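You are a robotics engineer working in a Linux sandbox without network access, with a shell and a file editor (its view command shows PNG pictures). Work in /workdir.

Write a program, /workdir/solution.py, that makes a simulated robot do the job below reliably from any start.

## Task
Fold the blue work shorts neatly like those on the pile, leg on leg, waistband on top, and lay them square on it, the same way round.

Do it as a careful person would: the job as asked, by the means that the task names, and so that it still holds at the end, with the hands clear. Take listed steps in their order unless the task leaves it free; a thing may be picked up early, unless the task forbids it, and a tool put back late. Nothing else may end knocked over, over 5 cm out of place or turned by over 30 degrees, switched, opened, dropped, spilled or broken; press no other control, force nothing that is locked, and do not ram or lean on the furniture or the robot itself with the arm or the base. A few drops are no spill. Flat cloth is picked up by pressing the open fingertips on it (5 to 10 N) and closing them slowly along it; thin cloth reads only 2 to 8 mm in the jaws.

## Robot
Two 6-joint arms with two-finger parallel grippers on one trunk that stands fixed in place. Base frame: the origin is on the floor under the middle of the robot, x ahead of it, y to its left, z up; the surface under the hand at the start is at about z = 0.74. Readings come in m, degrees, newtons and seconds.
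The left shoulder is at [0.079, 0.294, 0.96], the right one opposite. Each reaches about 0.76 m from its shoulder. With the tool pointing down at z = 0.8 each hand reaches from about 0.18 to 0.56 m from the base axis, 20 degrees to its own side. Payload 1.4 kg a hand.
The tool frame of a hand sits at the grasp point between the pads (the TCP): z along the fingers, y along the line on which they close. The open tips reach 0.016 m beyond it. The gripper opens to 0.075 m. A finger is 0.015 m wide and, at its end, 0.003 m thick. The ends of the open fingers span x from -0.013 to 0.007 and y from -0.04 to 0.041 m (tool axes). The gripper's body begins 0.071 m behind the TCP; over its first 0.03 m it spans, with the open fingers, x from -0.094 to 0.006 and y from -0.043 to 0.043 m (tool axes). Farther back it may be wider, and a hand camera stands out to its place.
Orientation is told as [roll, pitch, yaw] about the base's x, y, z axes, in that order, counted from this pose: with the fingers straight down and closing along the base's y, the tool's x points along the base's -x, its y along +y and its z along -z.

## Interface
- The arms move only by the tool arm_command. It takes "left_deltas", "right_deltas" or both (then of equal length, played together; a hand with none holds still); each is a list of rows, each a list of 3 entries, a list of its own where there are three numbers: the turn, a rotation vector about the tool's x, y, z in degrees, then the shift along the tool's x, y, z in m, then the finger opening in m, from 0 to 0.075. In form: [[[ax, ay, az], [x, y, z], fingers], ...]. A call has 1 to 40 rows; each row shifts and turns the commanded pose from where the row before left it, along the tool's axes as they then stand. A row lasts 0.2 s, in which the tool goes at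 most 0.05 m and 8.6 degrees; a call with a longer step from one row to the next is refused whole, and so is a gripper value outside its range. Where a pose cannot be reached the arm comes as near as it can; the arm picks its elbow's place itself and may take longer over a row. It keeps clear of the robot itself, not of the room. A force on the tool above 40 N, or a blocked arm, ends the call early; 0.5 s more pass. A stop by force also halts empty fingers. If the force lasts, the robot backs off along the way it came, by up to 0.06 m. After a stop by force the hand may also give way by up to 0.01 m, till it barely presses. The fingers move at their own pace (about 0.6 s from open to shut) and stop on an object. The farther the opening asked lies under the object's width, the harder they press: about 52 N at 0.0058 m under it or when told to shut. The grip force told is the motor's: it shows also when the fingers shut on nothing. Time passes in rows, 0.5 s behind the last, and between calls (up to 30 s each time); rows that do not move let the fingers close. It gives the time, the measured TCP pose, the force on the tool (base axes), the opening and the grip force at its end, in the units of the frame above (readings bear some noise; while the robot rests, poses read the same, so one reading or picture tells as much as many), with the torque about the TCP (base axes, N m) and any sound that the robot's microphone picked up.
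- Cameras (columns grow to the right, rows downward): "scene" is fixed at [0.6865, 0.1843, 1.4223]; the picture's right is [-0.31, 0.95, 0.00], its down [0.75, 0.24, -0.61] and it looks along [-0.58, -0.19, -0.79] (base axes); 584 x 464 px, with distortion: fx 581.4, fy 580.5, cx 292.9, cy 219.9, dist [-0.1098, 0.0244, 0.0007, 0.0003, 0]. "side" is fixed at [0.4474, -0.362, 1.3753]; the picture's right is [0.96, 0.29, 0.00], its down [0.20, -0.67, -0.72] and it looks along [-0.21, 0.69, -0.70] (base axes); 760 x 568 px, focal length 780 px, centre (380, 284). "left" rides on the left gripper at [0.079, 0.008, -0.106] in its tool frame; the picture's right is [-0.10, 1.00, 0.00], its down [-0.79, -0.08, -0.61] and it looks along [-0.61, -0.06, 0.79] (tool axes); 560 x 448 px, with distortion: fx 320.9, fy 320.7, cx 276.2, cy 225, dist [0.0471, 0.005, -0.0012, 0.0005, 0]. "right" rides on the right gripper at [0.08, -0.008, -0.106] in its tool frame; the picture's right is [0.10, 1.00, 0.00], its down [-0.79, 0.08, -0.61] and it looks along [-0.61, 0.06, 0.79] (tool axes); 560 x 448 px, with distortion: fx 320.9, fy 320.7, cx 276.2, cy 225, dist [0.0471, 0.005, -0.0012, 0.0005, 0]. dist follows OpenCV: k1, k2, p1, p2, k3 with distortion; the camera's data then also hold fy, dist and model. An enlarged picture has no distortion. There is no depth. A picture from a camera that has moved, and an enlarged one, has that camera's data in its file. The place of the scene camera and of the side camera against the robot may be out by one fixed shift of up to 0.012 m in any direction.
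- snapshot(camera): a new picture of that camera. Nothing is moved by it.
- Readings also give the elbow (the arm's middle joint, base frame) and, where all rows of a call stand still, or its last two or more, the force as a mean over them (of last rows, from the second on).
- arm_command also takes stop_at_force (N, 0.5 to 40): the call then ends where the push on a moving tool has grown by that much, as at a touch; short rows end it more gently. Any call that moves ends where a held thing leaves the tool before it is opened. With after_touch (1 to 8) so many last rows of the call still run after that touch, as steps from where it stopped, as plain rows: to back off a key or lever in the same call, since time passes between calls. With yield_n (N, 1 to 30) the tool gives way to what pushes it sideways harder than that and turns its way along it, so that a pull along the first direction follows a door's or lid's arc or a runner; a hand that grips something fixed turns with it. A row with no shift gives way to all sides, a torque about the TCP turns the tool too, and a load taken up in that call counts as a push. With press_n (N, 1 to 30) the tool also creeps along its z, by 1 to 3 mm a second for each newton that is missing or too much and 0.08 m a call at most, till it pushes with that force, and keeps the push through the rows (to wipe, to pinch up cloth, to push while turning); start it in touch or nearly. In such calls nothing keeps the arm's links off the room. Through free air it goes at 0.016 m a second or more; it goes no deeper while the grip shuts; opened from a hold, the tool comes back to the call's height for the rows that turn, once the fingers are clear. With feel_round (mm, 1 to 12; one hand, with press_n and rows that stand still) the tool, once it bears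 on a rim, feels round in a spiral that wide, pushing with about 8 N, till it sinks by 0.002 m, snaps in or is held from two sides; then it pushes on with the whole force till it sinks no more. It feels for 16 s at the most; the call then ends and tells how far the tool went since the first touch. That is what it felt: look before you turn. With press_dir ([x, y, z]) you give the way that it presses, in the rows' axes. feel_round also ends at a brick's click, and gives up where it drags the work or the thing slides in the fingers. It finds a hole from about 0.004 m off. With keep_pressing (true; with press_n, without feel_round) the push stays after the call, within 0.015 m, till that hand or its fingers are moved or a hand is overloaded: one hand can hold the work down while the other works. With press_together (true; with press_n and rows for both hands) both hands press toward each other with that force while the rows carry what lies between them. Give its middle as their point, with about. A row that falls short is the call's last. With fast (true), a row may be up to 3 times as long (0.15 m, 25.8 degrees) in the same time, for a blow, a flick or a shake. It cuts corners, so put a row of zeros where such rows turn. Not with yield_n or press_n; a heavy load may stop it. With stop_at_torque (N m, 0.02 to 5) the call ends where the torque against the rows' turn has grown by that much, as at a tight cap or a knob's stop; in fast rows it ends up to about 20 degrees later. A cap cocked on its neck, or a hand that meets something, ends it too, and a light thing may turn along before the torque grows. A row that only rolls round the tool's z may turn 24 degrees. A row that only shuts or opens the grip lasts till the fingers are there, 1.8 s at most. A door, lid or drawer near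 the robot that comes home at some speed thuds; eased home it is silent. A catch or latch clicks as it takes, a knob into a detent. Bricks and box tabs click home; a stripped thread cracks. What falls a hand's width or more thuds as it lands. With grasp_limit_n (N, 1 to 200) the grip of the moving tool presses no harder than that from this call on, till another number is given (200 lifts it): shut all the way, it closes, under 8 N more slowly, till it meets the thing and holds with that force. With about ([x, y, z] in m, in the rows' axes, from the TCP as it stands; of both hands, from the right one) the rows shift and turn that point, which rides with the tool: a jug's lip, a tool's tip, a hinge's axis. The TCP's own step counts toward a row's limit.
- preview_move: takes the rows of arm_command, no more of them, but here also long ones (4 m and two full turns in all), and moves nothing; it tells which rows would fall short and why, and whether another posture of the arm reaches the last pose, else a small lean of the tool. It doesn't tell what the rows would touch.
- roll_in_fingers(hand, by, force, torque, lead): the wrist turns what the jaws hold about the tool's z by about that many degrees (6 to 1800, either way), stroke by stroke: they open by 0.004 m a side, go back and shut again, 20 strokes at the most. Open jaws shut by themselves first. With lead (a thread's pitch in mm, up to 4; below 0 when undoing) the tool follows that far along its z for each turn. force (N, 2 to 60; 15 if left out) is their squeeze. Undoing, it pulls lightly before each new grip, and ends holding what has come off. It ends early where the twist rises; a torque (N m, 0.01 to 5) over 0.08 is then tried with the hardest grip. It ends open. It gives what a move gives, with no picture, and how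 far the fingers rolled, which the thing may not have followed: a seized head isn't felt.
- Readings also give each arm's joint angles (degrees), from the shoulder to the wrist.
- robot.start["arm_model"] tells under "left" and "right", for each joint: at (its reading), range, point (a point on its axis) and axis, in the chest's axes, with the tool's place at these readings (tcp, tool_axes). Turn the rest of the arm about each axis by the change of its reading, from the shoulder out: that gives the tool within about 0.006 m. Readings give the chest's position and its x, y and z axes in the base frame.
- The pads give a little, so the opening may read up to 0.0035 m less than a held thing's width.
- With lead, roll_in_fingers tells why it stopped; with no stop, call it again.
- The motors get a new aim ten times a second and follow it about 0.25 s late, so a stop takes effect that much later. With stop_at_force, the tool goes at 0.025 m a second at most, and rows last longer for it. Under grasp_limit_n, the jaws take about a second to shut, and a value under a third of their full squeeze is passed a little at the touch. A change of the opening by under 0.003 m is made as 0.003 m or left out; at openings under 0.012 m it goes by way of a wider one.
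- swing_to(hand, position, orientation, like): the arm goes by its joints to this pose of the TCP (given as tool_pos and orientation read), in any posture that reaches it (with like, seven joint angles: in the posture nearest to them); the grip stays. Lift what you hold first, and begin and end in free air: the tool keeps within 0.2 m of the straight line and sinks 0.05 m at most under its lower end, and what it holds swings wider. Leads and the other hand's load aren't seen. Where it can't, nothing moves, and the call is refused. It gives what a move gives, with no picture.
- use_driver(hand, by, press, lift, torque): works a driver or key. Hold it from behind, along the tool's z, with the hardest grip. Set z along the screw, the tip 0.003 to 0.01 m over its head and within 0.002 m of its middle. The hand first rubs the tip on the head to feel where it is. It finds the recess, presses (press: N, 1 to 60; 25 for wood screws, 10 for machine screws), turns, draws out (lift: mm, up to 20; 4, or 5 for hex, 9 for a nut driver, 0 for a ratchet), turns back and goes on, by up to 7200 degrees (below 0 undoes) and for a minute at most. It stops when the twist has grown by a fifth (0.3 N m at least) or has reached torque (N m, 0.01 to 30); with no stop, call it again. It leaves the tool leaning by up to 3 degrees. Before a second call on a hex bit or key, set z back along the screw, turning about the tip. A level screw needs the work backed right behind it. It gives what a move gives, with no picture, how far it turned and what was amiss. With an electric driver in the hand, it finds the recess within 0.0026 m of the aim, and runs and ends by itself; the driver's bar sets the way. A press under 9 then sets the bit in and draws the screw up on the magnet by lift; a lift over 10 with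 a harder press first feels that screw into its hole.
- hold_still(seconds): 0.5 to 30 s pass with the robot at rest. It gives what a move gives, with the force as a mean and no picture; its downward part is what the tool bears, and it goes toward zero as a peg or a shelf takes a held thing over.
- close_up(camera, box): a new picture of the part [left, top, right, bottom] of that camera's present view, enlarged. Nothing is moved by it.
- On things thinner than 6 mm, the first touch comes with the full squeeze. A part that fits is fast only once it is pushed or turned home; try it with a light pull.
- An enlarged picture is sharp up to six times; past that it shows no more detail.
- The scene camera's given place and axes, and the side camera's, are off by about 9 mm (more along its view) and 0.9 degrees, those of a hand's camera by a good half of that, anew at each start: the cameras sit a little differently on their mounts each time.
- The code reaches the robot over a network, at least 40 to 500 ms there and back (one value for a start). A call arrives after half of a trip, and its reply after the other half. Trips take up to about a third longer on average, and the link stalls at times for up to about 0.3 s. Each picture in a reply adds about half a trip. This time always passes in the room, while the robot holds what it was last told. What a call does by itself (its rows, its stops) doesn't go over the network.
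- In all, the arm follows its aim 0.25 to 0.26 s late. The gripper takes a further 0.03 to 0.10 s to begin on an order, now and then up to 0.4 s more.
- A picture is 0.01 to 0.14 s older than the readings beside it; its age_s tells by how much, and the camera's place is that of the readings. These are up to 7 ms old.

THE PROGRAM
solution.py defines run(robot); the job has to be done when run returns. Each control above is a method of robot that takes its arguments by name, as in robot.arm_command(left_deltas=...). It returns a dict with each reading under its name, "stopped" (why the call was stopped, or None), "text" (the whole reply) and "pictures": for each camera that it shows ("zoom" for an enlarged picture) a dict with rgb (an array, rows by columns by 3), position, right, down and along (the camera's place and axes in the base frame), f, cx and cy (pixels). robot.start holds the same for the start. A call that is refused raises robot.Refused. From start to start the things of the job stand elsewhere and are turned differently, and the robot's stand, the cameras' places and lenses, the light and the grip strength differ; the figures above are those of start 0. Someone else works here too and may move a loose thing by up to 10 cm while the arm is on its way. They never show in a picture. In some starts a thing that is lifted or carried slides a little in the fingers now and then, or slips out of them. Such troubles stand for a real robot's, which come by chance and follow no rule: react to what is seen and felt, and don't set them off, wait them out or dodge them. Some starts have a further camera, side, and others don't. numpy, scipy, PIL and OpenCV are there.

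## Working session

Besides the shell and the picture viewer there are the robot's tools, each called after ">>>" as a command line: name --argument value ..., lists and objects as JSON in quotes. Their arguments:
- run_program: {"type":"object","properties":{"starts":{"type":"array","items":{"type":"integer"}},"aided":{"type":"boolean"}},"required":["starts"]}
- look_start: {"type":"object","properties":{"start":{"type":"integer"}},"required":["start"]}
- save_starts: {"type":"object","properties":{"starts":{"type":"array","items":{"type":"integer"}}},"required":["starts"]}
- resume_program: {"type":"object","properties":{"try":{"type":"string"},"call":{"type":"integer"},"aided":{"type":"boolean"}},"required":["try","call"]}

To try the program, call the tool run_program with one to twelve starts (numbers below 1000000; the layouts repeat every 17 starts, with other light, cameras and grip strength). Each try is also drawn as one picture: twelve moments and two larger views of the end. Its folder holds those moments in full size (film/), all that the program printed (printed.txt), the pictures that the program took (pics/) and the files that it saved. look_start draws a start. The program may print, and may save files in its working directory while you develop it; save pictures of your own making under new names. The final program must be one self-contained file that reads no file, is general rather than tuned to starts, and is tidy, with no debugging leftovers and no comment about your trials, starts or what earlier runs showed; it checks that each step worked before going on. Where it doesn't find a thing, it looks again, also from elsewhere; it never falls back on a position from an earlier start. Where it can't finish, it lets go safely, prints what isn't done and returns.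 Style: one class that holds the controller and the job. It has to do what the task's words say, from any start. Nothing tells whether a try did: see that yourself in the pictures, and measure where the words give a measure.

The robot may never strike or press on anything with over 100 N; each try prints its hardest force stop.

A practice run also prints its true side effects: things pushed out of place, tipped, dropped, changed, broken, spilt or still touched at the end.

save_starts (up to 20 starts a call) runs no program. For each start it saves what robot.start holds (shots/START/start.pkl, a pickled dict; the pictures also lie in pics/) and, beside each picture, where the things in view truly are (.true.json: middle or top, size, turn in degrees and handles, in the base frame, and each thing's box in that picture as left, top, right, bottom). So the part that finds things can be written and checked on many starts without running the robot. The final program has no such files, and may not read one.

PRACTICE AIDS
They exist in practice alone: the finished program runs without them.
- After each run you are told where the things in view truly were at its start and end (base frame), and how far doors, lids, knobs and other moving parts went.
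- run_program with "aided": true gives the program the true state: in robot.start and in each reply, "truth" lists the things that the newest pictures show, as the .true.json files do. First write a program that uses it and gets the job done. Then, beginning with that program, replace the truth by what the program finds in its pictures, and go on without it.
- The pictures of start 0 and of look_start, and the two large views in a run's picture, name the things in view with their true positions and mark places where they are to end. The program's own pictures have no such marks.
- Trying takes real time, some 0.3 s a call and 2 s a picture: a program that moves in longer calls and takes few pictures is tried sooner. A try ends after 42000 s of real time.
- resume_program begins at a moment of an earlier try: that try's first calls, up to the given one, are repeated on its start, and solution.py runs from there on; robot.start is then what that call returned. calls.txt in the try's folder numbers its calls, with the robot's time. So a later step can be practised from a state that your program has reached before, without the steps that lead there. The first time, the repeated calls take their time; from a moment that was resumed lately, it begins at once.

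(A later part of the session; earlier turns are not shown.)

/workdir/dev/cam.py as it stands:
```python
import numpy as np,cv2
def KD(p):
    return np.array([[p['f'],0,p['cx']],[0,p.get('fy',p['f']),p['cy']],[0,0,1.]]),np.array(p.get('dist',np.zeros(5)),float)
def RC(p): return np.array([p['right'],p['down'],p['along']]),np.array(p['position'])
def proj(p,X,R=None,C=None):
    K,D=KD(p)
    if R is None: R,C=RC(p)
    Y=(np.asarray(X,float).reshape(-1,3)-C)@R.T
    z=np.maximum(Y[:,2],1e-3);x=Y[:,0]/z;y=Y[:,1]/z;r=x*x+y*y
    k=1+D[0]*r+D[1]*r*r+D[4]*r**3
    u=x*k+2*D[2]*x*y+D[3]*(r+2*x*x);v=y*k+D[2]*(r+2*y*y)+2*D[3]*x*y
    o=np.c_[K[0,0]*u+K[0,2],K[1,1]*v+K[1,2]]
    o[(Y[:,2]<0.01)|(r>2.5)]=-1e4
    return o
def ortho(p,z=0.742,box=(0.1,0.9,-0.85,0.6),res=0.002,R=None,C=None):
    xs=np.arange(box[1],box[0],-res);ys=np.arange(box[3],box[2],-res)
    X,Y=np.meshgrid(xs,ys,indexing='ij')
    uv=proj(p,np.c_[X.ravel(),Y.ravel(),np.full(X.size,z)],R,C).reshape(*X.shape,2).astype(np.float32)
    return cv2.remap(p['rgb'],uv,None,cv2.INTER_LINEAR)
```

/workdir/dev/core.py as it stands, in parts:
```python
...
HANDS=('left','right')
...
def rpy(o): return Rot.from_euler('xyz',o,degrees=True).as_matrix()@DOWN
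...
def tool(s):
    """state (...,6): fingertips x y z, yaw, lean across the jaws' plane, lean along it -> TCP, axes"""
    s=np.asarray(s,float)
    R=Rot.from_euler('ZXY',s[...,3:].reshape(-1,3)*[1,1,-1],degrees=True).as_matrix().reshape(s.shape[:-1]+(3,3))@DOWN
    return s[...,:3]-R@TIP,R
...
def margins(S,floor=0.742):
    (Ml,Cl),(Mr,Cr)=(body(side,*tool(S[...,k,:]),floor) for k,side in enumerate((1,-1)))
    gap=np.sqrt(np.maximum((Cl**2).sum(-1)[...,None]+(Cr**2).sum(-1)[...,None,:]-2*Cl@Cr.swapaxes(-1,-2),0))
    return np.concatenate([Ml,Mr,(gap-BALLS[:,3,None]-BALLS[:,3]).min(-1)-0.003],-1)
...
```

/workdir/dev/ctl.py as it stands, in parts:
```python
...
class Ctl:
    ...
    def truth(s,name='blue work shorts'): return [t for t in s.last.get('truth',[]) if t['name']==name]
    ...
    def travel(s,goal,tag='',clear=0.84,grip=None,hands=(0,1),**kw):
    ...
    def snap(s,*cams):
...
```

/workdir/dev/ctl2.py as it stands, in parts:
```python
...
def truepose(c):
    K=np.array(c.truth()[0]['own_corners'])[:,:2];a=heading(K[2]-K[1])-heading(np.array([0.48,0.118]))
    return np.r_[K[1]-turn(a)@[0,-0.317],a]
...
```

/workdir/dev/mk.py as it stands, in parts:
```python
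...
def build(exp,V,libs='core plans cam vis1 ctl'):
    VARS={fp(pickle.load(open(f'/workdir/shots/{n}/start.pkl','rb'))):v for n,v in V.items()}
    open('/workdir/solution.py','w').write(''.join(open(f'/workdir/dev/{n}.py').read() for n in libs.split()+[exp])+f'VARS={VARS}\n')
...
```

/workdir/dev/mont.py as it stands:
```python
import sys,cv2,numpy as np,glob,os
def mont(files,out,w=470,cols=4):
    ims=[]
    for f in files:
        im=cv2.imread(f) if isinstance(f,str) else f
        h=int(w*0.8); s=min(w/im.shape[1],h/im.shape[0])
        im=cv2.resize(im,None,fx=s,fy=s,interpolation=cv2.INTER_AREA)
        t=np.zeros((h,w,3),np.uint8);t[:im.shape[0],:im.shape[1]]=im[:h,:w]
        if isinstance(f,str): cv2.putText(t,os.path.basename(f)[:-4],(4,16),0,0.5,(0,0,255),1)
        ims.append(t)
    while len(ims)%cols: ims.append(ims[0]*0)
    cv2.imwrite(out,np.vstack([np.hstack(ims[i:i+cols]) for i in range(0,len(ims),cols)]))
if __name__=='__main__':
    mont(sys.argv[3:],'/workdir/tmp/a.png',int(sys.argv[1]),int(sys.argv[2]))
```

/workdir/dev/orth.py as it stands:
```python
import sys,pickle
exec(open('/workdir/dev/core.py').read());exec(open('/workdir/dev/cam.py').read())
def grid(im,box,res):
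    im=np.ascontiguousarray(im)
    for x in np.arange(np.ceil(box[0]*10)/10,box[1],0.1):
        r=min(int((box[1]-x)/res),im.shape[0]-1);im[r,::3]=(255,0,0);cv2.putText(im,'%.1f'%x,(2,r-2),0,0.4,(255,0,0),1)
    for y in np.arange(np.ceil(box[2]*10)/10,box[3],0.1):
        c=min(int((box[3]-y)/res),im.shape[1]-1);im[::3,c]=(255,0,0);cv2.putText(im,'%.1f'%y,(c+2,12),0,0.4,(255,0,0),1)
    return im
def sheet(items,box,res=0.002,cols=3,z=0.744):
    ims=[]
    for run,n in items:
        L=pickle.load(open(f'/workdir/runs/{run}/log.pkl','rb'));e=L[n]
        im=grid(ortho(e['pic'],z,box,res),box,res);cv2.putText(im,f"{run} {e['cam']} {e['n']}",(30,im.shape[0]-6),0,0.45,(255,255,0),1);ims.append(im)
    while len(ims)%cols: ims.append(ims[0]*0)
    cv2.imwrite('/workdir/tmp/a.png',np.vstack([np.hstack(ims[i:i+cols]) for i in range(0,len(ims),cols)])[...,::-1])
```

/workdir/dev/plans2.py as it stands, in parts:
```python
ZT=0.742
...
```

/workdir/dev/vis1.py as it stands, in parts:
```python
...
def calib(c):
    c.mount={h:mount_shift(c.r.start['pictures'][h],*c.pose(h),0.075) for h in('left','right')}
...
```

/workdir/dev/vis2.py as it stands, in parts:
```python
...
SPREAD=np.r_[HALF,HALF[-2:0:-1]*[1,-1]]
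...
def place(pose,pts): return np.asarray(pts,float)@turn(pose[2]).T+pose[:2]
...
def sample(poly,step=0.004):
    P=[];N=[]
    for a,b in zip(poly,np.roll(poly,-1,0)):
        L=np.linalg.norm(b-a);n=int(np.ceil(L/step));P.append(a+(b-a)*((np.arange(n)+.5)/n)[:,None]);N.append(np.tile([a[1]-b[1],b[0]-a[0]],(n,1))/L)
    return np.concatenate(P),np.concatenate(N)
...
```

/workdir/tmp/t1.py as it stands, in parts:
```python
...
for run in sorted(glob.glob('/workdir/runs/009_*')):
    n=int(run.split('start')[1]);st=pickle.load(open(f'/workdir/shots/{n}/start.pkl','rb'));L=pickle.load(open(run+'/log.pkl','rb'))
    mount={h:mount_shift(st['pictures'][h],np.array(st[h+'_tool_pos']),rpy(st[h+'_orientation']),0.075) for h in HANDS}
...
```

>>> run_program --starts '[0,5,7,9,6,8,2,11,15,14,4,13]' --aided true

```text
start 0: the program ran to its end; ended at 47 s after 52 calls; force stops 0; side effects: none; picture: runs/012_start0/film.png
truly, at the start (base frame, m): blue work shorts middle [0.433, 0.09, 0.743], its own corners (two of the hem, then the upper outer ends) [[0.195, 0.407, 0.746], [0.195, -0.227, 0.746], [0.675, -0.108, 0.747], [0.674, 0.285, 0.751]], the middle of its top edge [0.675, 0.09, 0.742], 100% lying open; yellow duster middle [0.342, 0.558, 0.756], its own corners [[0.371, 0.53, 0.743], [0.343, 0.424, 0.741], [0.267, 0.576, 0.766], [0.403, 0.657, 0.741]], 28% lying open; folded blue shorts middle [0.419, -0.413, 0.764], turned -84.0 degrees; folded blue shorts middle [0.424, -0.407, 0.748], turned -87.0 degrees
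truly, at the end (base frame, m): blue work shorts middle [0.456, -0.023, 0.747], its own corners (two of the hem, then the upper outer ends) [[0.251, -0.164, 0.755], [0.234, -0.227, 0.744], [0.694, -0.047, 0.745], [0.68, 0.018, 0.777]], the middle of its top edge [0.667, 0.144, 0.751], 49% lying open; folded blue shorts middle [0.419, -0.413, 0.764], turned -84.0 degrees; folded blue shorts middle [0.424, -0.407, 0.748], turned -87.0 degrees; yellow duster middle [0.342, 0.558, 0.756], its own corners [[0.371, 0.53, 0.743], [0.343, 0.424, 0.741], [0.267, 0.576, 0.766], [0.403, 0.657, 0.741]], 28% lying open
('push', 0.04, 0.455, 0.05, 0.008, 0.004, 0, 0.04) hem [0.025 0.06 ] waist [-0.006  0.066] top 0.781

start 5: the program ran to its end; ended at 59 s after 58 calls; force stops 0; side effects: none; picture: runs/012_start5/film.png
truly, at the start (base frame, m): blue work shorts middle [0.433, 0.09, 0.743], its own corners (two of the hem, then the upper outer ends) [[0.195, 0.407, 0.746], [0.195, -0.227, 0.746], [0.675, -0.108, 0.747], [0.674, 0.285, 0.751]], the middle of its top edge [0.675, 0.09, 0.742], 100% lying open; folded blue shorts middle [0.342, -0.403, 0.764], turned -84.0 degrees; folded blue shorts middle [0.347, -0.396, 0.748], turned -87.0 degrees; yellow duster middle [0.342, 0.558, 0.756], its own corners [[0.371, 0.53, 0.743], [0.343, 0.424, 0.741], [0.267, 0.576, 0.766], [0.403, 0.657, 0.741]], 28% lying open
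truly, at the end (base frame, m): blue work shorts middle [0.439, -0.046, 0.748], its own corners (two of the hem, then the upper outer ends) [[0.22, -0.181, 0.75], [0.195, -0.222, 0.743], [0.676, -0.117, 0.745], [0.648, -0.064, 0.785]], the middle of its top edge [0.68, 0.082, 0.743], 51% lying open; folded blue shorts middle [0.342, -0.403, 0.764], turned -84.0 degrees; folded blue shorts middle [0.347, -0.396, 0.748], turned -87.0 degrees; yellow duster middle [0.342, 0.558, 0.756], its own corners [[0.371, 0.53, 0.743], [0.343, 0.424, 0.741], [0.267, 0.576, 0.766], [0.403, 0.657, 0.741]], 28% lying open
('pinch', 0.04, 0.42, 0.05, 0.008, 0.004, 70, 0.0) hem [0.024 0.042] waist [-0.031  0.052] top 0.786

start 7: the program ran to its end; ended at 52 s after 52 calls; force stops 0; side effects: none; picture: runs/012_start7/film.png
truly, at the start (base frame, m): blue work shorts middle [0.433, 0.09, 0.743], its own corners (two of the hem, then the upper outer ends) [[0.195, 0.407, 0.746], [0.195, -0.227, 0.746], [0.675, -0.108, 0.747], [0.674, 0.285, 0.751]], the middle of its top edge [0.675, 0.09, 0.742], 100% lying open; folded blue shorts middle [0.407, -0.406, 0.764], turned -89.0 degrees; folded blue shorts middle [0.412, -0.4, 0.748], turned -91.0 degrees; yellow duster middle [0.342, 0.558, 0.756], its own corners [[0.371, 0.53, 0.743], [0.343, 0.424, 0.741], [0.268, 0.576, 0.766], [0.403, 0.657, 0.741]], 28% lying open
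truly, at the end (base frame, m): blue work shorts middle [0.438, -0.053, 0.747], its own corners (two of the hem, then the upper outer ends) [[0.23, -0.19, 0.75], [0.198, -0.226, 0.743], [0.677, -0.106, 0.744], [0.662, -0.101, 0.768]], the middle of its top edge [0.673, 0.088, 0.752], 50% lying open; folded blue shorts middle [0.407, -0.406, 0.764], turned -89.0 degrees; folded blue shorts middle [0.412, -0.4, 0.748], turned -91.0 degrees; yellow duster middle [0.342, 0.558, 0.756], its own corners [[0.371, 0.53, 0.743], [0.343, 0.424, 0.741], [0.268, 0.576, 0.766], [0.403, 0.657, 0.741]], 28% lying open
('push', 0.055, 0.39, 0.05, 0.008, 0.004, 70, 0.04) hem [0.032 0.036] waist [-0.015  0.005] top 0.77

start 9: the program ran to its end; ended at 72 s after 58 calls; force stops 0; side effects: none; picture: runs/012_start9/film.png
truly, at the start (base frame, m): blue work shorts middle [0.483, 0.09, 0.743], its own corners (two of the hem, then the upper outer ends) [[0.245, 0.407, 0.746], [0.245, -0.227, 0.746], [0.725, -0.108, 0.747], [0.724, 0.285, 0.751]], the middle of its top edge [0.725, 0.09, 0.742], 100% lying open; folded blue shorts middle [0.404, -0.414, 0.764], turned -85.0 degrees; folded blue shorts middle [0.409, -0.408, 0.748], turned -88.0 degrees
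truly, at the end (base frame, m): blue work shorts middle [0.477, -0.03, 0.746], its own corners (two of the hem, then the upper outer ends) [[0.274, -0.172, 0.75], [0.256, -0.227, 0.742], [0.72, -0.069, 0.745], [0.71, -0.038, 0.764]], the middle of its top edge [0.695, 0.128, 0.744], 50% lying open; folded blue shorts middle [0.404, -0.414, 0.764], turned -85.0 degrees; folded blue shorts middle [0.409, -0.408, 0.748], turned -88.0 degrees; yellow duster middle [0.392, 0.558, 0.756], its own corners [[0.421, 0.53, 0.743], [0.393, 0.424, 0.741], [0.318, 0.576, 0.766], [0.453, 0.657, 0.741]], 28% lying open
('pinch', 0.05, 0.455, 0.04, 0.008, 0.004, 0, 0.0) hem [0.023 0.053] waist [-0.011  0.031] top 0.775

start 6: the program ran to its end; ended at 24 s after 17 calls; force stops 0; side effects: work shorts is still touched; picture: runs/012_start6/film.png
truly, at the start (base frame, m): blue work shorts middle [0.533, 0.09, 0.743], its own corners (two of the hem, then the upper outer ends) [[0.295, 0.407, 0.746], [0.295, -0.227, 0.746], [0.775, -0.108, 0.747], [0.774, 0.285, 0.751]], the middle of its top edge [0.775, 0.09, 0.742], 100% lying open; folded blue shorts middle [0.426, -0.422, 0.764], turned -90.0 degrees; folded blue shorts middle [0.432, -0.416, 0.748], turned -93.0 degrees
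truly, at the end (base frame, m): blue work shorts middle [0.532, 0.095, 0.743], its own corners (two of the hem, then the upper outer ends) [[0.304, 0.408, 0.749], [0.298, -0.226, 0.745], [0.768, -0.104, 0.745], [0.774, 0.277, 0.75]], the middle of its top edge [0.77, 0.092, 0.742], 100% lying open; yellow duster middle [0.442, 0.558, 0.756], its own corners [[0.471, 0.53, 0.743], [0.443, 0.424, 0.741], [0.367, 0.576, 0.766], [0.503, 0.657, 0.741]], 28% lying open; red sealant bottle middle [0.303, 0.744, 0.775], turned 22.0 degrees
STOP waist empty

start 8: the program ran to its end; ended at 11 s after 4 calls; force stops 0; side effects: none; picture: runs/012_start8/film.png
truly, at the start (base frame, m): blue work shorts middle [0.433, 0.04, 0.743], its own corners (two of the hem, then the upper outer ends) [[0.195, 0.357, 0.746], [0.195, -0.277, 0.746], [0.675, -0.158, 0.747], [0.674, 0.235, 0.751]], the middle of its top edge [0.675, 0.04, 0.742], 100% lying open; yellow duster middle [0.342, 0.508, 0.756], its own corners [[0.371, 0.48, 0.743], [0.343, 0.374, 0.741], [0.268, 0.526, 0.766], [0.403, 0.607, 0.741]], 28% lying open; folded blue shorts middle [0.416, -0.457, 0.764], turned -93.0 degrees; folded blue shorts middle [0.422, -0.451, 0.748], turned -95.0 degrees
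truly, at the end (base frame, m): blue work shorts middle [0.433, 0.04, 0.743], its own corners (two of the hem, then the upper outer ends) [[0.195, 0.357, 0.746], [0.195, -0.277, 0.746], [0.675, -0.158, 0.747], [0.674, 0.235, 0.751]], the middle of its top edge [0.675, 0.04, 0.742], 100% lying open; yellow duster middle [0.342, 0.508, 0.756], its own corners [[0.371, 0.48, 0.743], [0.343, 0.374, 0.741], [0.268, 0.526, 0.766], [0.403, 0.607, 0.741]], 28% lying open; red sealant bottle middle [0.203, 0.694, 0.775], turned 22.0 degrees; purple threadlocker bottle middle [0.203, 0.752, 0.775], turned 22.0 degrees
STOP hover

start 2: the program ran to its end; ended at 61 s after 44 calls; force stops 0; side effects: none; picture: runs/012_start2/film.png
truly, at the start (base frame, m): blue work shorts middle [0.433, -0.01, 0.743], its own corners (two of the hem, then the upper outer ends) [[0.195, 0.307, 0.746], [0.195, -0.327, 0.746], [0.675, -0.208, 0.747], [0.674, 0.185, 0.751]], the middle of its top edge [0.675, -0.01, 0.742], 100% lying open; folded blue shorts middle [0.365, -0.507, 0.764], turned -89.0 degrees; folded blue shorts middle [0.37, -0.5, 0.748], turned -92.0 degrees
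truly, at the end (base frame, m): blue work shorts middle [0.449, -0.057, 0.746], its own corners (two of the hem, then the upper outer ends) [[0.277, -0.248, 0.776], [0.267, -0.293, 0.743], [0.698, -0.052, 0.746], [0.676, -0.045, 0.771]], the middle of its top edge [0.648, 0.135, 0.747], 52% lying open; yellow duster middle [0.342, 0.458, 0.756], its own corners [[0.371, 0.43, 0.743], [0.343, 0.324, 0.741], [0.268, 0.476, 0.766], [0.403, 0.557, 0.741]], 28% lying open; folded blue shorts middle [0.365, -0.507, 0.764], turned -89.0 degrees; folded blue shorts middle [0.37, -0.5, 0.748], turned -92.0 degrees
('none', 0.04, 0.455, 0.05, 0.008, 0.006, 0, 0.04) hem [0.022 0.041] waist [-0.02   0.012] top 0.777

start 11: the program ran to its end; ended at 15 s after 10 calls; force stops 0; side effects: work shorts is still touched; picture: runs/012_start11/film.png
truly, at the start (base frame, m): blue work shorts middle [0.433, -0.01, 0.743], its own corners (two of the hem, then the upper outer ends) [[0.195, 0.307, 0.746], [0.195, -0.327, 0.746], [0.675, -0.208, 0.747], [0.674, 0.185, 0.751]], the middle of its top edge [0.675, -0.01, 0.742], 100% lying open; yellow duster middle [0.342, 0.458, 0.756], its own corners [[0.371, 0.43, 0.743], [0.343, 0.324, 0.741], [0.268, 0.476, 0.766], [0.403, 0.557, 0.741]], 28% lying open; folded blue shorts middle [0.394, -0.508, 0.764], turned -94.0 degrees; folded blue shorts middle [0.4, -0.502, 0.748], turned -97.0 degrees
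truly, at the end (base frame, m): blue work shorts middle [0.431, -0.005, 0.742], its own corners (two of the hem, then the upper outer ends) [[0.199, 0.317, 0.744], [0.197, -0.326, 0.745], [0.67, -0.205, 0.745], [0.672, 0.187, 0.75]], the middle of its top edge [0.671, -0.006, 0.742], 100% lying open; yellow duster middle [0.342, 0.458, 0.756], its own corners [[0.371, 0.43, 0.743], [0.343, 0.324, 0.741], [0.268, 0.476, 0.766], [0.403, 0.557, 0.741]], 28% lying open; red sealant bottle middle [0.203, 0.644, 0.775], turned 22.0 degrees; purple threadlocker bottle middle [0.203, 0.702, 0.775], turned 22.0 degrees
STOP hem empty

start 15: the program ran to its end; ended at 18 s after 10 calls; force stops 0; side effects: work shorts is still touched; picture: runs/012_start15/film.png
truly, at the start (base frame, m): blue work shorts middle [0.433, -0.01, 0.743], its own corners (two of the hem, then the upper outer ends) [[0.195, 0.307, 0.746], [0.195, -0.327, 0.746], [0.675, -0.208, 0.747], [0.674, 0.185, 0.751]], the middle of its top edge [0.675, -0.01, 0.742], 100% lying open; yellow duster middle [0.342, 0.458, 0.756], its own corners [[0.371, 0.43, 0.743], [0.343, 0.324, 0.741], [0.268, 0.476, 0.766], [0.403, 0.557, 0.741]], 28% lying open; folded blue shorts middle [0.33, -0.514, 0.764], turned -93.0 degrees; folded blue shorts middle [0.336, -0.509, 0.748], turned -96.0 degrees
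truly, at the end (base frame, m): blue work shorts middle [0.434, -0.01, 0.742], its own corners (two of the hem, then the upper outer ends) [[0.207, 0.311, 0.747], [0.195, -0.328, 0.744], [0.675, -0.209, 0.745], [0.674, 0.185, 0.75]], the middle of its top edge [0.675, -0.01, 0.742], 100% lying open; yellow duster middle [0.342, 0.458, 0.756], its own corners [[0.371, 0.43, 0.743], [0.343, 0.324, 0.741], [0.268, 0.476, 0.766], [0.403, 0.557, 0.741]], 28% lying open
STOP hem empty

start 14: the program ran to its end; ended at 22 s after 17 calls; force stops 0; side effects: work shorts is still touched; picture: runs/012_start14/film.png
truly, at the start (base frame, m): blue work shorts middle [0.433, -0.06, 0.743], its own corners (two of the hem, then the upper outer ends) [[0.195, 0.257, 0.746], [0.195, -0.377, 0.746], [0.675, -0.258, 0.747], [0.674, 0.135, 0.751]], the middle of its top edge [0.675, -0.06, 0.742], 100% lying open; yellow duster middle [0.342, 0.408, 0.756], its own corners [[0.371, 0.38, 0.743], [0.343, 0.274, 0.741], [0.267, 0.426, 0.766], [0.403, 0.507, 0.741]], 28% lying open; folded blue shorts middle [0.383, -0.551, 0.764], turned -85.0 degrees; folded blue shorts middle [0.387, -0.544, 0.748], turned -87.0 degrees
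truly, at the end (base frame, m): blue work shorts middle [0.433, -0.053, 0.742], its own corners (two of the hem, then the upper outer ends) [[0.232, 0.248, 0.757], [0.198, -0.373, 0.744], [0.671, -0.252, 0.745], [0.67, 0.138, 0.749]], the middle of its top edge [0.671, -0.054, 0.742], 100% lying open; yellow duster middle [0.342, 0.408, 0.756], its own corners [[0.371, 0.38, 0.743], [0.343, 0.274, 0.741], [0.267, 0.426, 0.766], [0.403, 0.507, 0.741]], 28% lying open
STOP waist empty

start 4: the program ran to its end; ended at 26 s after 19 calls; force stops 0; side effects: work shorts is still touched; picture: runs/012_start4/film.png
truly, at the start (base frame, m): blue work shorts middle [0.433, -0.11, 0.743], its own corners (two of the hem, then the upper outer ends) [[0.195, 0.207, 0.746], [0.195, -0.427, 0.746], [0.675, -0.308, 0.747], [0.674, 0.085, 0.751]], the middle of its top edge [0.675, -0.11, 0.742], 100% lying open; yellow duster middle [0.342, 0.358, 0.756], its own corners [[0.371, 0.33, 0.743], [0.343, 0.224, 0.741], [0.268, 0.376, 0.766], [0.403, 0.457, 0.741]], 28% lying open; folded blue shorts middle [0.406, -0.617, 0.764], turned -92.0 degrees; folded blue shorts middle [0.411, -0.611, 0.748], turned -94.0 degrees
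truly, at the end (base frame, m): blue work shorts middle [0.436, -0.102, 0.743], its own corners (two of the hem, then the upper outer ends) [[0.232, 0.194, 0.754], [0.197, -0.417, 0.745], [0.674, -0.303, 0.745], [0.656, 0.042, 0.753]], the middle of its top edge [0.675, -0.103, 0.742], 98% lying open; yellow duster middle [0.342, 0.358, 0.756], its own corners [[0.371, 0.33, 0.743], [0.343, 0.224, 0.741], [0.268, 0.376, 0.766], [0.403, 0.457, 0.741]], 28% lying open; red sealant bottle middle [0.203, 0.544, 0.775], turned 22.0 degrees; purple threadlocker bottle middle [0.203, 0.602, 0.775], turned 22.0 degrees
STOP lift

start 13: the program ran to its end; ended at 24 s after 18 calls; force stops 0; side effects: work shorts is still touched; picture: runs/012_start13/film.png
truly, at the start (base frame, m): blue work shorts middle [0.483, -0.11, 0.743], its own corners (two of the hem, then the upper outer ends) [[0.245, 0.207, 0.746], [0.245, -0.427, 0.746], [0.725, -0.308, 0.747], [0.724, 0.085, 0.751]], the middle of its top edge [0.725, -0.11, 0.742], 100% lying open; yellow duster middle [0.392, 0.358, 0.756], its own corners [[0.421, 0.33, 0.743], [0.393, 0.224, 0.741], [0.318, 0.376, 0.766], [0.453, 0.457, 0.741]], 28% lying open
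truly, at the end (base frame, m): blue work shorts middle [0.481, -0.102, 0.743], its own corners (two of the hem, then the upper outer ends) [[0.269, 0.185, 0.751], [0.247, -0.42, 0.744], [0.723, -0.298, 0.745], [0.695, 0.095, 0.753]], the middle of its top edge [0.719, -0.098, 0.742], 97% lying open; yellow duster middle [0.392, 0.358, 0.756], its own corners [[0.421, 0.33, 0.743], [0.393, 0.224, 0.741], [0.318, 0.376, 0.766], [0.453, 0.457, 0.741]], 28% lying open
STOP lift
```

```bash
cd /workdir; for n in 6 8 11 15 14 4 13; do echo "== $n"; grep -v "snap\|^plan\|#1 look" runs/012_start$n/log.txt | sed 's/ neck.*//; s/wall=[0-9]* //; s/  */ /g' | cut -c1-250 | tail -n 9; done
```

```text
== 6
#11 hover t=17.7 | [0.706 0.275 0.795] [-15. 0. 46.] F[1. 0. 2.] w0.0598 0 | [0.32 0.35 0.751] [70. 0. 50.] F[-3. -6. 9.] w0.0020 59 
local [ 0.293 0.082 -2.077] 0.037953795379537955 [0.017 0.014 2.882] err [ 0.081 0.155 -0.174] -0.0005743601414955416
 truth [[0.301, 0.407, 0.747], [0.298, -0.226, 0.745], [0.768, -0.104, 0.745], [0.774, 0.284, 0.75]]
#13 aim t=19.1 | [0.707 0.26 0.753] [-11. -0. 46.] F[0. 0. 2.] w0.0598 0 | [0.32 0.35 0.751] [70. 0. 50.] F[-2. -3. 9.] w0.0020 59 
#14 press t=20.3 | [0.707 0.26 0.744] [-11. -0. 46.] F[-2. -1. 2.] w0.0598 0 | [0.32 0.35 0.751] [70. 0. 50.] F[-2. -4. 10.] w0.0020 59 
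#16 shut t=23.6 | [0.711 0.24 0.717] [-11. 1. 47.] F[-9. 4. 11.] w0.0000 43 | [0.321 0.35 0.751] [70. 0. 50.] F[-1. -2. 7.] w0.0020 59 
held [0.403 0.163] now [0.412 0.173] False
 truth [[0.304, 0.408, 0.749], [0.298, -0.226, 0.745], [0.768, -0.104, 0.745], [0.774, 0.277, 0.75]]
STOP waist empty
== 8
variant ('push', 0.04, 0.455, 0.05, -0.008, 0.004, 70, 0.0)
pose [0.195 0.037 0.666] 0.9521452145214522 [0.194 0.04 0.113]
#4 hover t=10.7 | [0.4 0.331 1.06 ] [-44. 5. 22.] F[-2. -1. -3.] w0.0749 0 | [0.238 0.329 0.815] [73. 0. 40.] F[-0. -1. 2.] w0.0399 0 
 ! right hand out of reach, approached as far as the arm can: row 19 (row 19: the arm would meet the robot's body; short by 0.018 m and 0.0 degrees)
STOP hover
== 11
#4 hover t=8.7 | [0.4 0.33 1.06] [-45. 6. 22.] F[-3. -1. -3.] w0.0750 0 | [0.238 0.29 0.796] [73. -0. 31.] F[-0. 2. 0.] w0.0550 0 
local [ 0.197 -0.01 1.107] 0.0297029702970297 [0.012 0.02 2.422] err [-0.12 0.117 -0.571] 7.567363380602001e-06
 truth [[0.195, 0.307, 0.746], [0.195, -0.327, 0.746], [0.675, -0.208, 0.747], [0.674, 0.185, 0.751]]
#6 aim t=10.1 | [0.401 0.33 1.06 ] [-45. 6. 22.] F[-1. 0. -2.] w0.0750 0 | [0.247 0.293 0.763] [73. 0. 31.] F[-1. -0. 10.] w0.0549 0 
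#7 press t=11.3 | [0.401 0.33 1.06 ] [-45. 6. 22.] F[-2. -1. -1.] w0.0750 0 | [0.247 0.293 0.763] [73. 0. 31.] F[-0. -1. 10.] w0.0549 0 
#9 shut t=14.6 | [0.401 0.33 1.06 ] [-45. 6. 22.] F[-2. -0. -1.] w0.0750 0 | [0.27 0.29 0.762] [73. 1. 32.] F[1. 3. 9.] w0.0000 38 
held [0.082 0.293] now [0.079 0.298] False
 truth [[0.199, 0.317, 0.744], [0.197, -0.326, 0.745], [0.67, -0.205, 0.745], [0.672, 0.187, 0.75]]
STOP hem empty
== 15
#4 hover t=10.3 | [0.399 0.331 1.06 ] [-45. 5. 22.] F[-1. -0. 0.] w0.0750 0 | [0.238 0.289 0.795] [72. 0. 30.] F[ -3. -10. 0.] w0.0301 0 
local [ 0.187 -0.008 0.429] 0.034653465346534656 [0.012 0.02 2.273] err [ 0.073 -0.191 0.289] -9.089052187459817e-05
 truth [[0.195, 0.307, 0.746], [0.195, -0.327, 0.746], [0.675, -0.208, 0.747], [0.674, 0.185, 0.751]]
#6 aim t=12.5 | [0.399 0.331 1.06 ] [-45. 5. 22.] F[-0. -1. 1.] w0.0750 0 | [0.232 0.288 0.76 ] [77. -0. 29.] F[1. 5. 8.] w0.0301 0 
#7 press t=13.9 | [0.399 0.331 1.06 ] [-45. 5. 22.] F[-1. -0. -0.] w0.0750 0 | [0.232 0.288 0.759] [77. 0. 29.] F[ 1. 4. 10.] w0.0301 0 
#9 shut t=16.9 | [0.399 0.331 1.06 ] [-45. 5. 22.] F[ 0. -1. 0.] w0.0750 0 | [0.238 0.291 0.759] [78. 1. 30.] F[-0. 4. 9.] w0.0000 40 
held [0.062 0.292] now [0.054 0.298] False
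 truth [[0.207, 0.311, 0.747], [0.195, -0.328, 0.744], [0.675, -0.209, 0.745], [0.674, 0.185, 0.75]]
STOP hem empty
== 14
#11 hover t=16.4 | [0.562 0.18 0.791] [-41. -0. 45.] F[-3. 1. 2.] w0.0500 0 | [0.248 0.268 0.754] [73. 1. 25.] F[-3. -6. 9.] w0.0045 18 
local [ 0.204 -0.059 -0.729] 0.02145214521452145 [0.015 0.016 2.475] err [ 0.46 1.327 -0.11 ] -0.0014255171361930489
 truth [[0.227, 0.249, 0.756], [0.197, -0.378, 0.744], [0.672, -0.251, 0.745], [0.666, 0.143, 0.75]]
#13 aim t=17.6 | [0.566 0.186 0.756] [-42. -0. 46.] F[-3. 0. 2.] w0.0500 0 | [0.248 0.268 0.754] [73. 1. 25.] F[-3. -5. 8.] w0.0045 18 
#14 press t=18.7 | [0.568 0.183 0.751] [-42. -1. 47.] F[-6. 1. 7.] w0.0500 0 | [0.248 0.268 0.754] [73. 1. 25.] F[-4. -5. 8.] w0.0045 19 
#16 shut t=21.5 | [0.562 0.162 0.751] [-43. 0. 50.] F[-5. 3. 9.] w0.0000 43 | [0.251 0.268 0.754] [73. 0. 25.] F[-2. -6. 8.] w0.0045 19 
held [0.344 0.228] now [0.355 0.225] False
 truth [[0.232, 0.248, 0.757], [0.198, -0.373, 0.744], [0.671, -0.252, 0.745], [0.67, 0.138, 0.749]]
STOP waist empty
== 4
 ! left hand out of reach, approached as far as the arm can: row 8 (row 8: the arm would meet the robot's body; short by 0.001 m and 0.0 degrees)
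#17 shut t=24.5 | [0.653 0.035 0.745] [-18. -0. 49.] F[-1. 1. 9.] w0.0048 57 | [0.265 0.196 0.751] [70. 1. 27.] F[-1. -1. 8.] w0.0029 57 
held [0.453 0.147] now [0.465 0.149] True
 truth [[0.232, 0.196, 0.754], [0.197, -0.417, 0.745], [0.673, -0.303, 0.745], [0.666, 0.04, 0.752]]
base [ 0.195 0.003 21. ] [('arm', 0.014), ('arm', 0.016), ('Rq4', 0.047), ('Rq4', 0.06), ('Lstretch', 0.071), ('Lstretch', 0.036), ('Lstretch', 0.014), ('Lfloor', 0.014)]
[('arm', 0.004), ('arm', 0.014), ('arm', 0.014)]
#19 lift t=25.8 | [0.644 0.04 0.749] [-18. -1. 48.] F[ 4. -2. -2.] w0.0048 57 | [0.266 0.194 0.753] [71. 1. 28.] F[2. 6. 1.] w0.0029 57 
 ! right hand out of reach, approached as far as the arm can: row 1 (row 1: the arm would meet the other arm; short by 0.017 m and 2.0 degrees)
STOP lift
== 13
#14 press t=19.6 | [0.648 0.091 0.75 ] [-22. -0. 42.] F[-6. 2. 7.] w0.0502 0 | [0.275 0.198 0.755] [71. -0. 26.] F[-1. -4. 8.] w0.0026 56 
#16 shut t=22.9 | [0.647 0.071 0.75 ] [-21. 0. 44.] F[-1. 3. 9.] w0.0046 8 | [0.275 0.198 0.755] [71. -0. 26.] F[-1. -2. 9.] w0.0026 56 
held [0.383 0.186] now [0.391 0.19 ] True
 truth [[0.272, 0.194, 0.75], [0.247, -0.419, 0.745], [0.721, -0.303, 0.745], [0.714, 0.089, 0.751]]
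base [ 0.2 0.002 17. ] [('arm', 0.014), ('arm', 0.014), ('Rq4', 0.043), ('Rq4', 0.06), ('Lstretch', 0.074), ('Lstretch', 0.036), ('Lstretch', 0.014), ('Lfloor', 0.014)]
[('arm', 0.007), ('arm', 0.014), ('arm', 0.014)]
#18 lift t=24.4 | [0.632 0.077 0.758] [-22. -0. 43.] F[ 5. -3. -3.] w0.0026 56 | [0.274 0.189 0.76 ] [71. -0. 26.] F[ 1. 4. -2.] w0.0026 56 
 ! right hand out of reach, approached as far as the arm can: row 1 (row 1: the arm would meet the other arm; short by 0.014 m and 1.0 degrees)
STOP lift
```

```bash
cd /workdir; python3 - <<'EOF'
import sys;sys.path.insert(0,'dev')
from orth import *
sheet([(f'012_start{n}',i) for n in (0,5,7,9,2) for i in (-4,-3)],(0.15,0.8,-0.4,0.25),res=0.002,cols=4)
EOF
```

```text
(no output)
```

View /workdir/tmp/a.png

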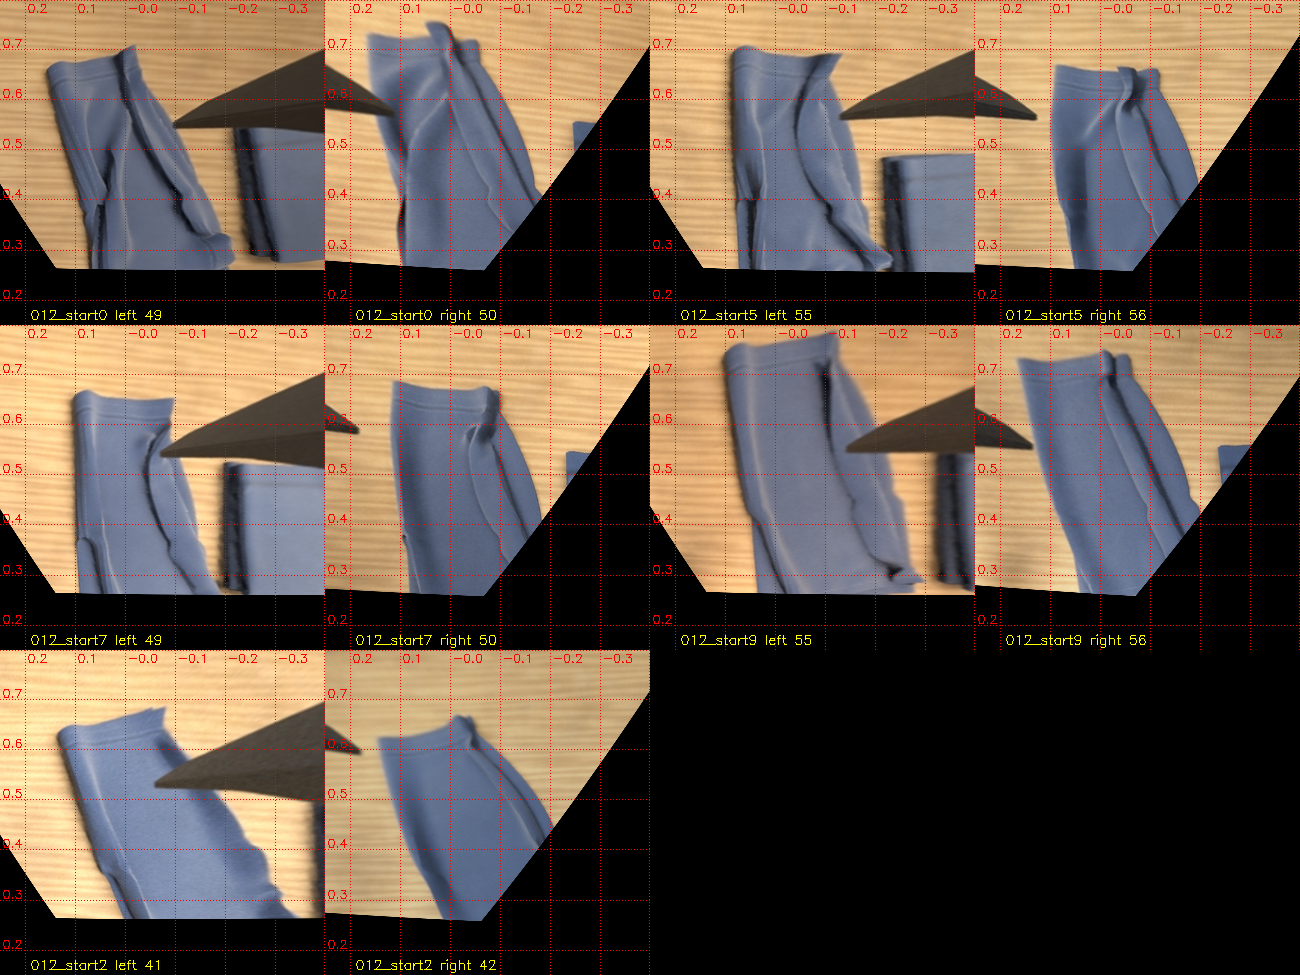

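View /workdir/runs/012_start2/film.png

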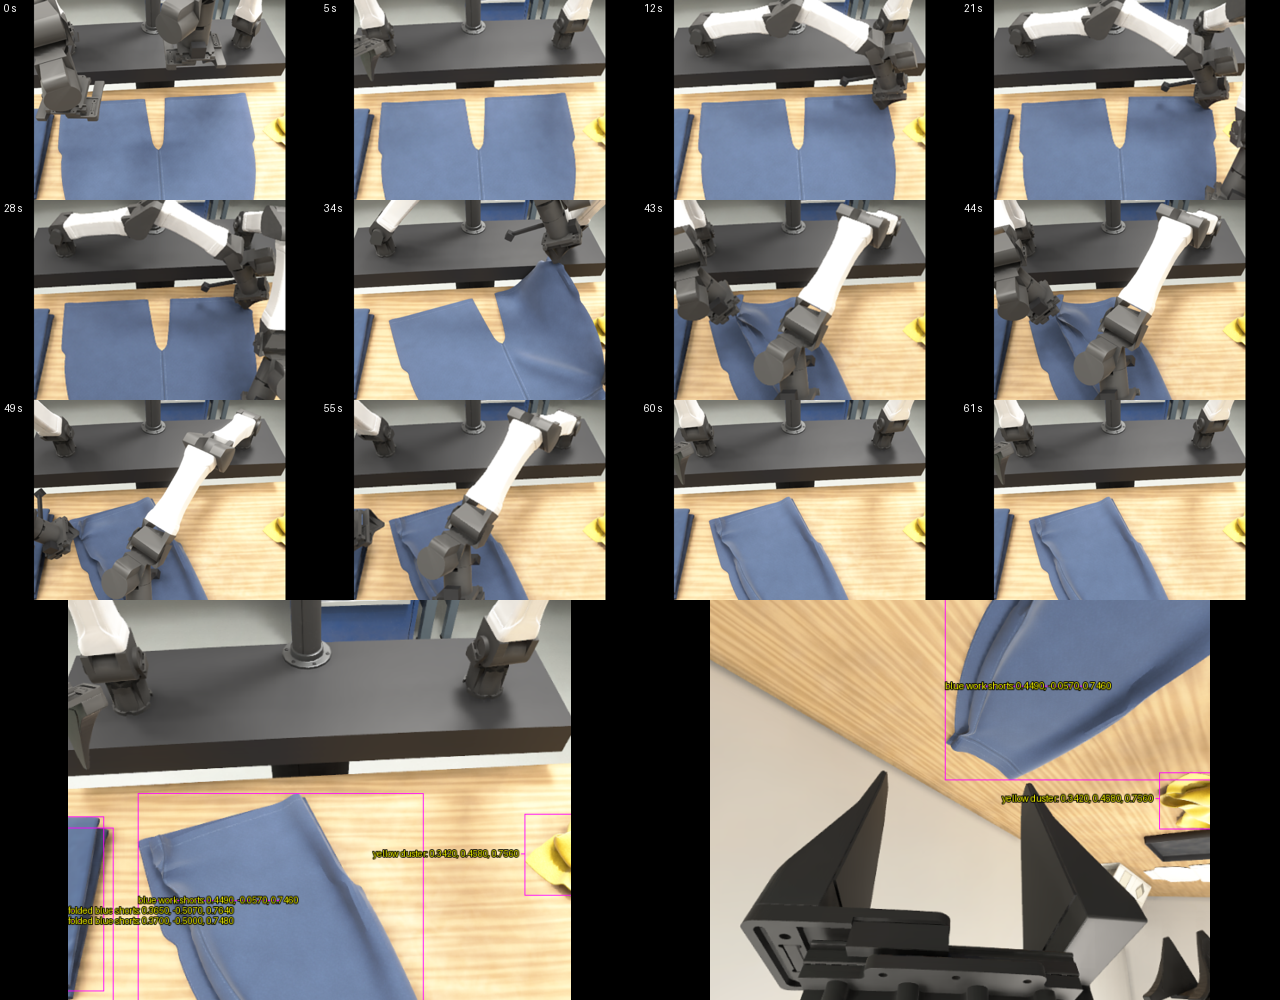

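```bash
cd /workdir; ls runs/012_start11/film runs/012_start11/pics | tr '\n' ' '; python3 dev/mont.py 400 4 runs/012_start11/pics/00[58]_right.png $(ls runs/012_start11/film/* | sed -n 11p) runs/012_start15/pics/008_right.png $(ls runs/012_start15/film/* | sed -n 11p) runs/012_start14/pics/01[257]_left.png runs/012_start6/pics/01[257]_left.png $(ls runs/012_start6/film/* | sed -n 12p)
```

```text
runs/012_start11/film: 00_0s.png 01_0s.png 02_9s.png 03_9s.png 04_9s.png 05_9s.png 06_15s.png 07_15s.png 08_15s.png 09_15s.png 10_15s.png 11_15s.png  runs/012_start11/pics: 000_left.json 000_left.png 000_right.json 000_right.png 000_scene.json 000_scene.png 000_side.json 000_side.png 002_left.json 002_left.png 003_right.json 003_right.png 006_right.json 006_right.png 009_right.json 009_right.png 012_right.json 012_right.png [ WARN:0@0.008] global loadsave.cpp:275 findDecoder imread_('runs/012_start11/pics/00[58]_right.png'): can't open/read file: check file path/integrity
Traceback (most recent call last):
  File "/workdir/dev/mont.py", line 14, in <module>
    mont(sys.argv[3:],'/workdir/tmp/a.png',int(sys.argv[1]),int(sys.argv[2]))
    ~~~~^^^^^^^^^^^^^^^^^^^^^^^^^^^^^^^^^^^^^^^^^^^^^^^^^^^^^^^^^^^^^^^^^^^^^
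  File "/workdir/dev/mont.py", line 6, in mont
    h=int(w*0.8); s=min(w/im.shape[1],h/im.shape[0])
                          ^^^^^^^^
AttributeError: 'NoneType' object has no attribute 'shape'
```

```bash
cd /workdir; cat > dev/lp.py <<'EOF'
"""lp.py W COLS run:idx,idx,... : pictures from log.pkl ; run:f3 film frame"""
import sys,pickle,glob,cv2
sys.path.insert(0,'/workdir/dev');from mont import mont
ims=[]
for a in sys.argv[3:]:
    run,ix=a.split(':');run='/workdir/runs/'+run.replace('_','_start')
    for i in ix.split(','):
        if i[0]=='f': f=sorted(glob.glob(run+'/film/*'))[int(i[1:])];im=cv2.imread(f);t=f.split('/')[-1]
        else:
            L=pickle.load(open(run+'/log.pkl','rb'));e=L[int(i)] if i[0]!='n' else [e for e in L if e['n']==int(i[1:])][0];im=e['pic']['rgb'][...,::-1].copy();t=f"{e['cam']} #{e['n']}"
        cv2.putText(im,a.split(':')[0]+' '+t,(4,22),0,0.7,(0,0,255),2);ims.append(im)
mont(ims,'/workdir/tmp/a.png',int(sys.argv[1]),int(sys.argv[2]))
EOF
python3 dev/lp.py 400 4 012_11:2,3,4,f11 012_15:3,4,f11 012_14:5,6,7 012_6:5,6,7,f11 012_7:8,10
```

```text
(no output)
```

View /workdir/tmp/a.png

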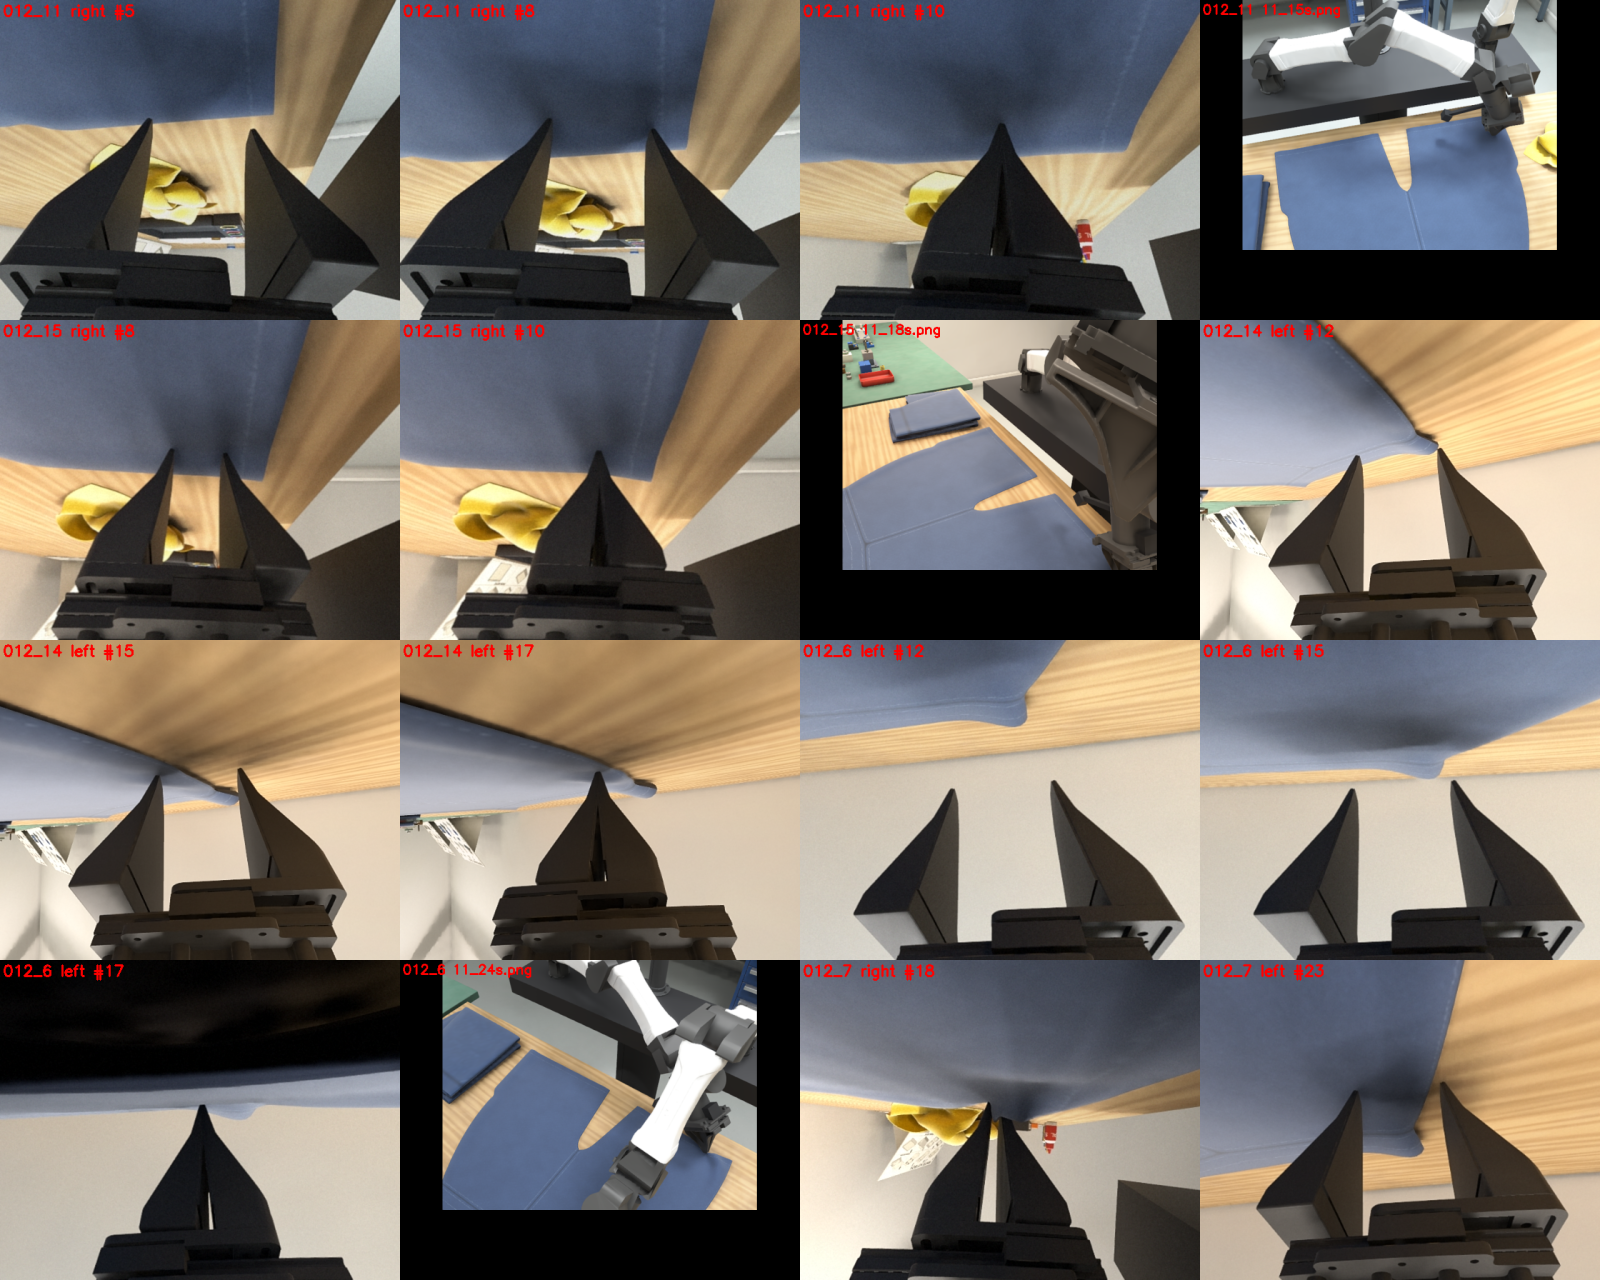

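```bash
cd /workdir; cat > dev/e8.py <<'EOF'
def job(c):
    calib(c);pose=truepose(c) if c.truth() else None
    st=c.r.start;rng=np.random.default_rng(int(st['pictures']['scene']['rgb'].sum())%1000)
    P=sample(SPREAD,0.02)[0];X=np.c_[place(pose,P),np.full(len(P),ZT)]
    def cover(k,s):
        h=HANDS[k];pic=st['pictures'][h];R0=rpy(st[h+'_orientation']);p,R=tool(s);T=R@R0.T;Rc,C=RC(pic)
        uv=proj(pic,X,Rc@T.T,p+T@(C-np.array(st[h+'_tool_pos'])))
        return ((uv[:,0]>5)&(uv[:,0]<555)&(uv[:,1]>5)&(uv[:,1]<230)).mean()
    for i in range(14):
        while True:
            S=np.array([[rng.uniform(.25,.6),rng.uniform(-.3,.45)*sg,rng.uniform(.86,1.08),rng.uniform(-120,120),rng.uniform(-25,25),rng.uniform(-20,40)] for sg in(1,-1)])
            if S[0,1]-S[1,1]>0.2 and margins(S[None]).min()>0.025 and min(cover(0,S[0]),cover(1,S[1]))>0.33: break
        try: c.travel(S,'pose',clear=0.86,hold=1)
        except Stop: pass
        c.snap('left','right')
EOF
python3 -c "
import sys;sys.path.insert(0,'dev');from mk import *
build('e8',{},'core cam vis1 vis2 plans2 ctl ctl2')"; time OMP_NUM_THREADS=1 python3 dev/fake2.py 6 9 | cut -c1-200; python3 -c "
import pickle;s=pickle.load(open('shots/6/start.pkl','rb'));print(s['arm_model']['left'],s['left_joint angles'] if 'left_joint angles' in s else s.keys())"
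```

```text
6 
9 
{'at': [25.72, 6.77, 0.0, 90.48, 82.92, 90.04, 25.29], 'range': [[-148.0, 173.0], [-88.0, 118.0], [0.0, 0.0], [2.0, 175.0], [-88.0, 88.0], [2.0, 178.0], [-118.0, 118.0]], 'point': [[0.06, 0.3, -0.0409], [0.078, 0.2913, 0.0], [0.078, 0.2913, 0.0], [0.106, 0.2778, 0.2622], [0.3318, 0.169, 0.2908], [0.3672, 0.152, 0.2167], [0.3316, 0.1692, 0.1815]], 'axis': [[0.0, 0.0, -1.0], [0.434, 0.9009, 0.0], [0.0, 0.0, 0.0], [0.434, 0.9009, 0.0], [0.434, 0.9009, 0.0], [0.9009, -0.434, -0.0028], [0.0022, -0.0019, 1.0]], 'slides': [False, False, False, False, False, False, False], 'tcp': [0.2873, 0.1698, 0.0506], 'tool_axes': [[-1.0, 0.0076, 0.0022], [0.0076, 1.0, 0.0019], [-0.0022, 0.0019, -1.0]]} [25.7, 6.8, 0.0, 90.5, 82.9, 90.0, 25.3]
real	0m4.927s
user	0m4.721s
sys	0m0.144s
```

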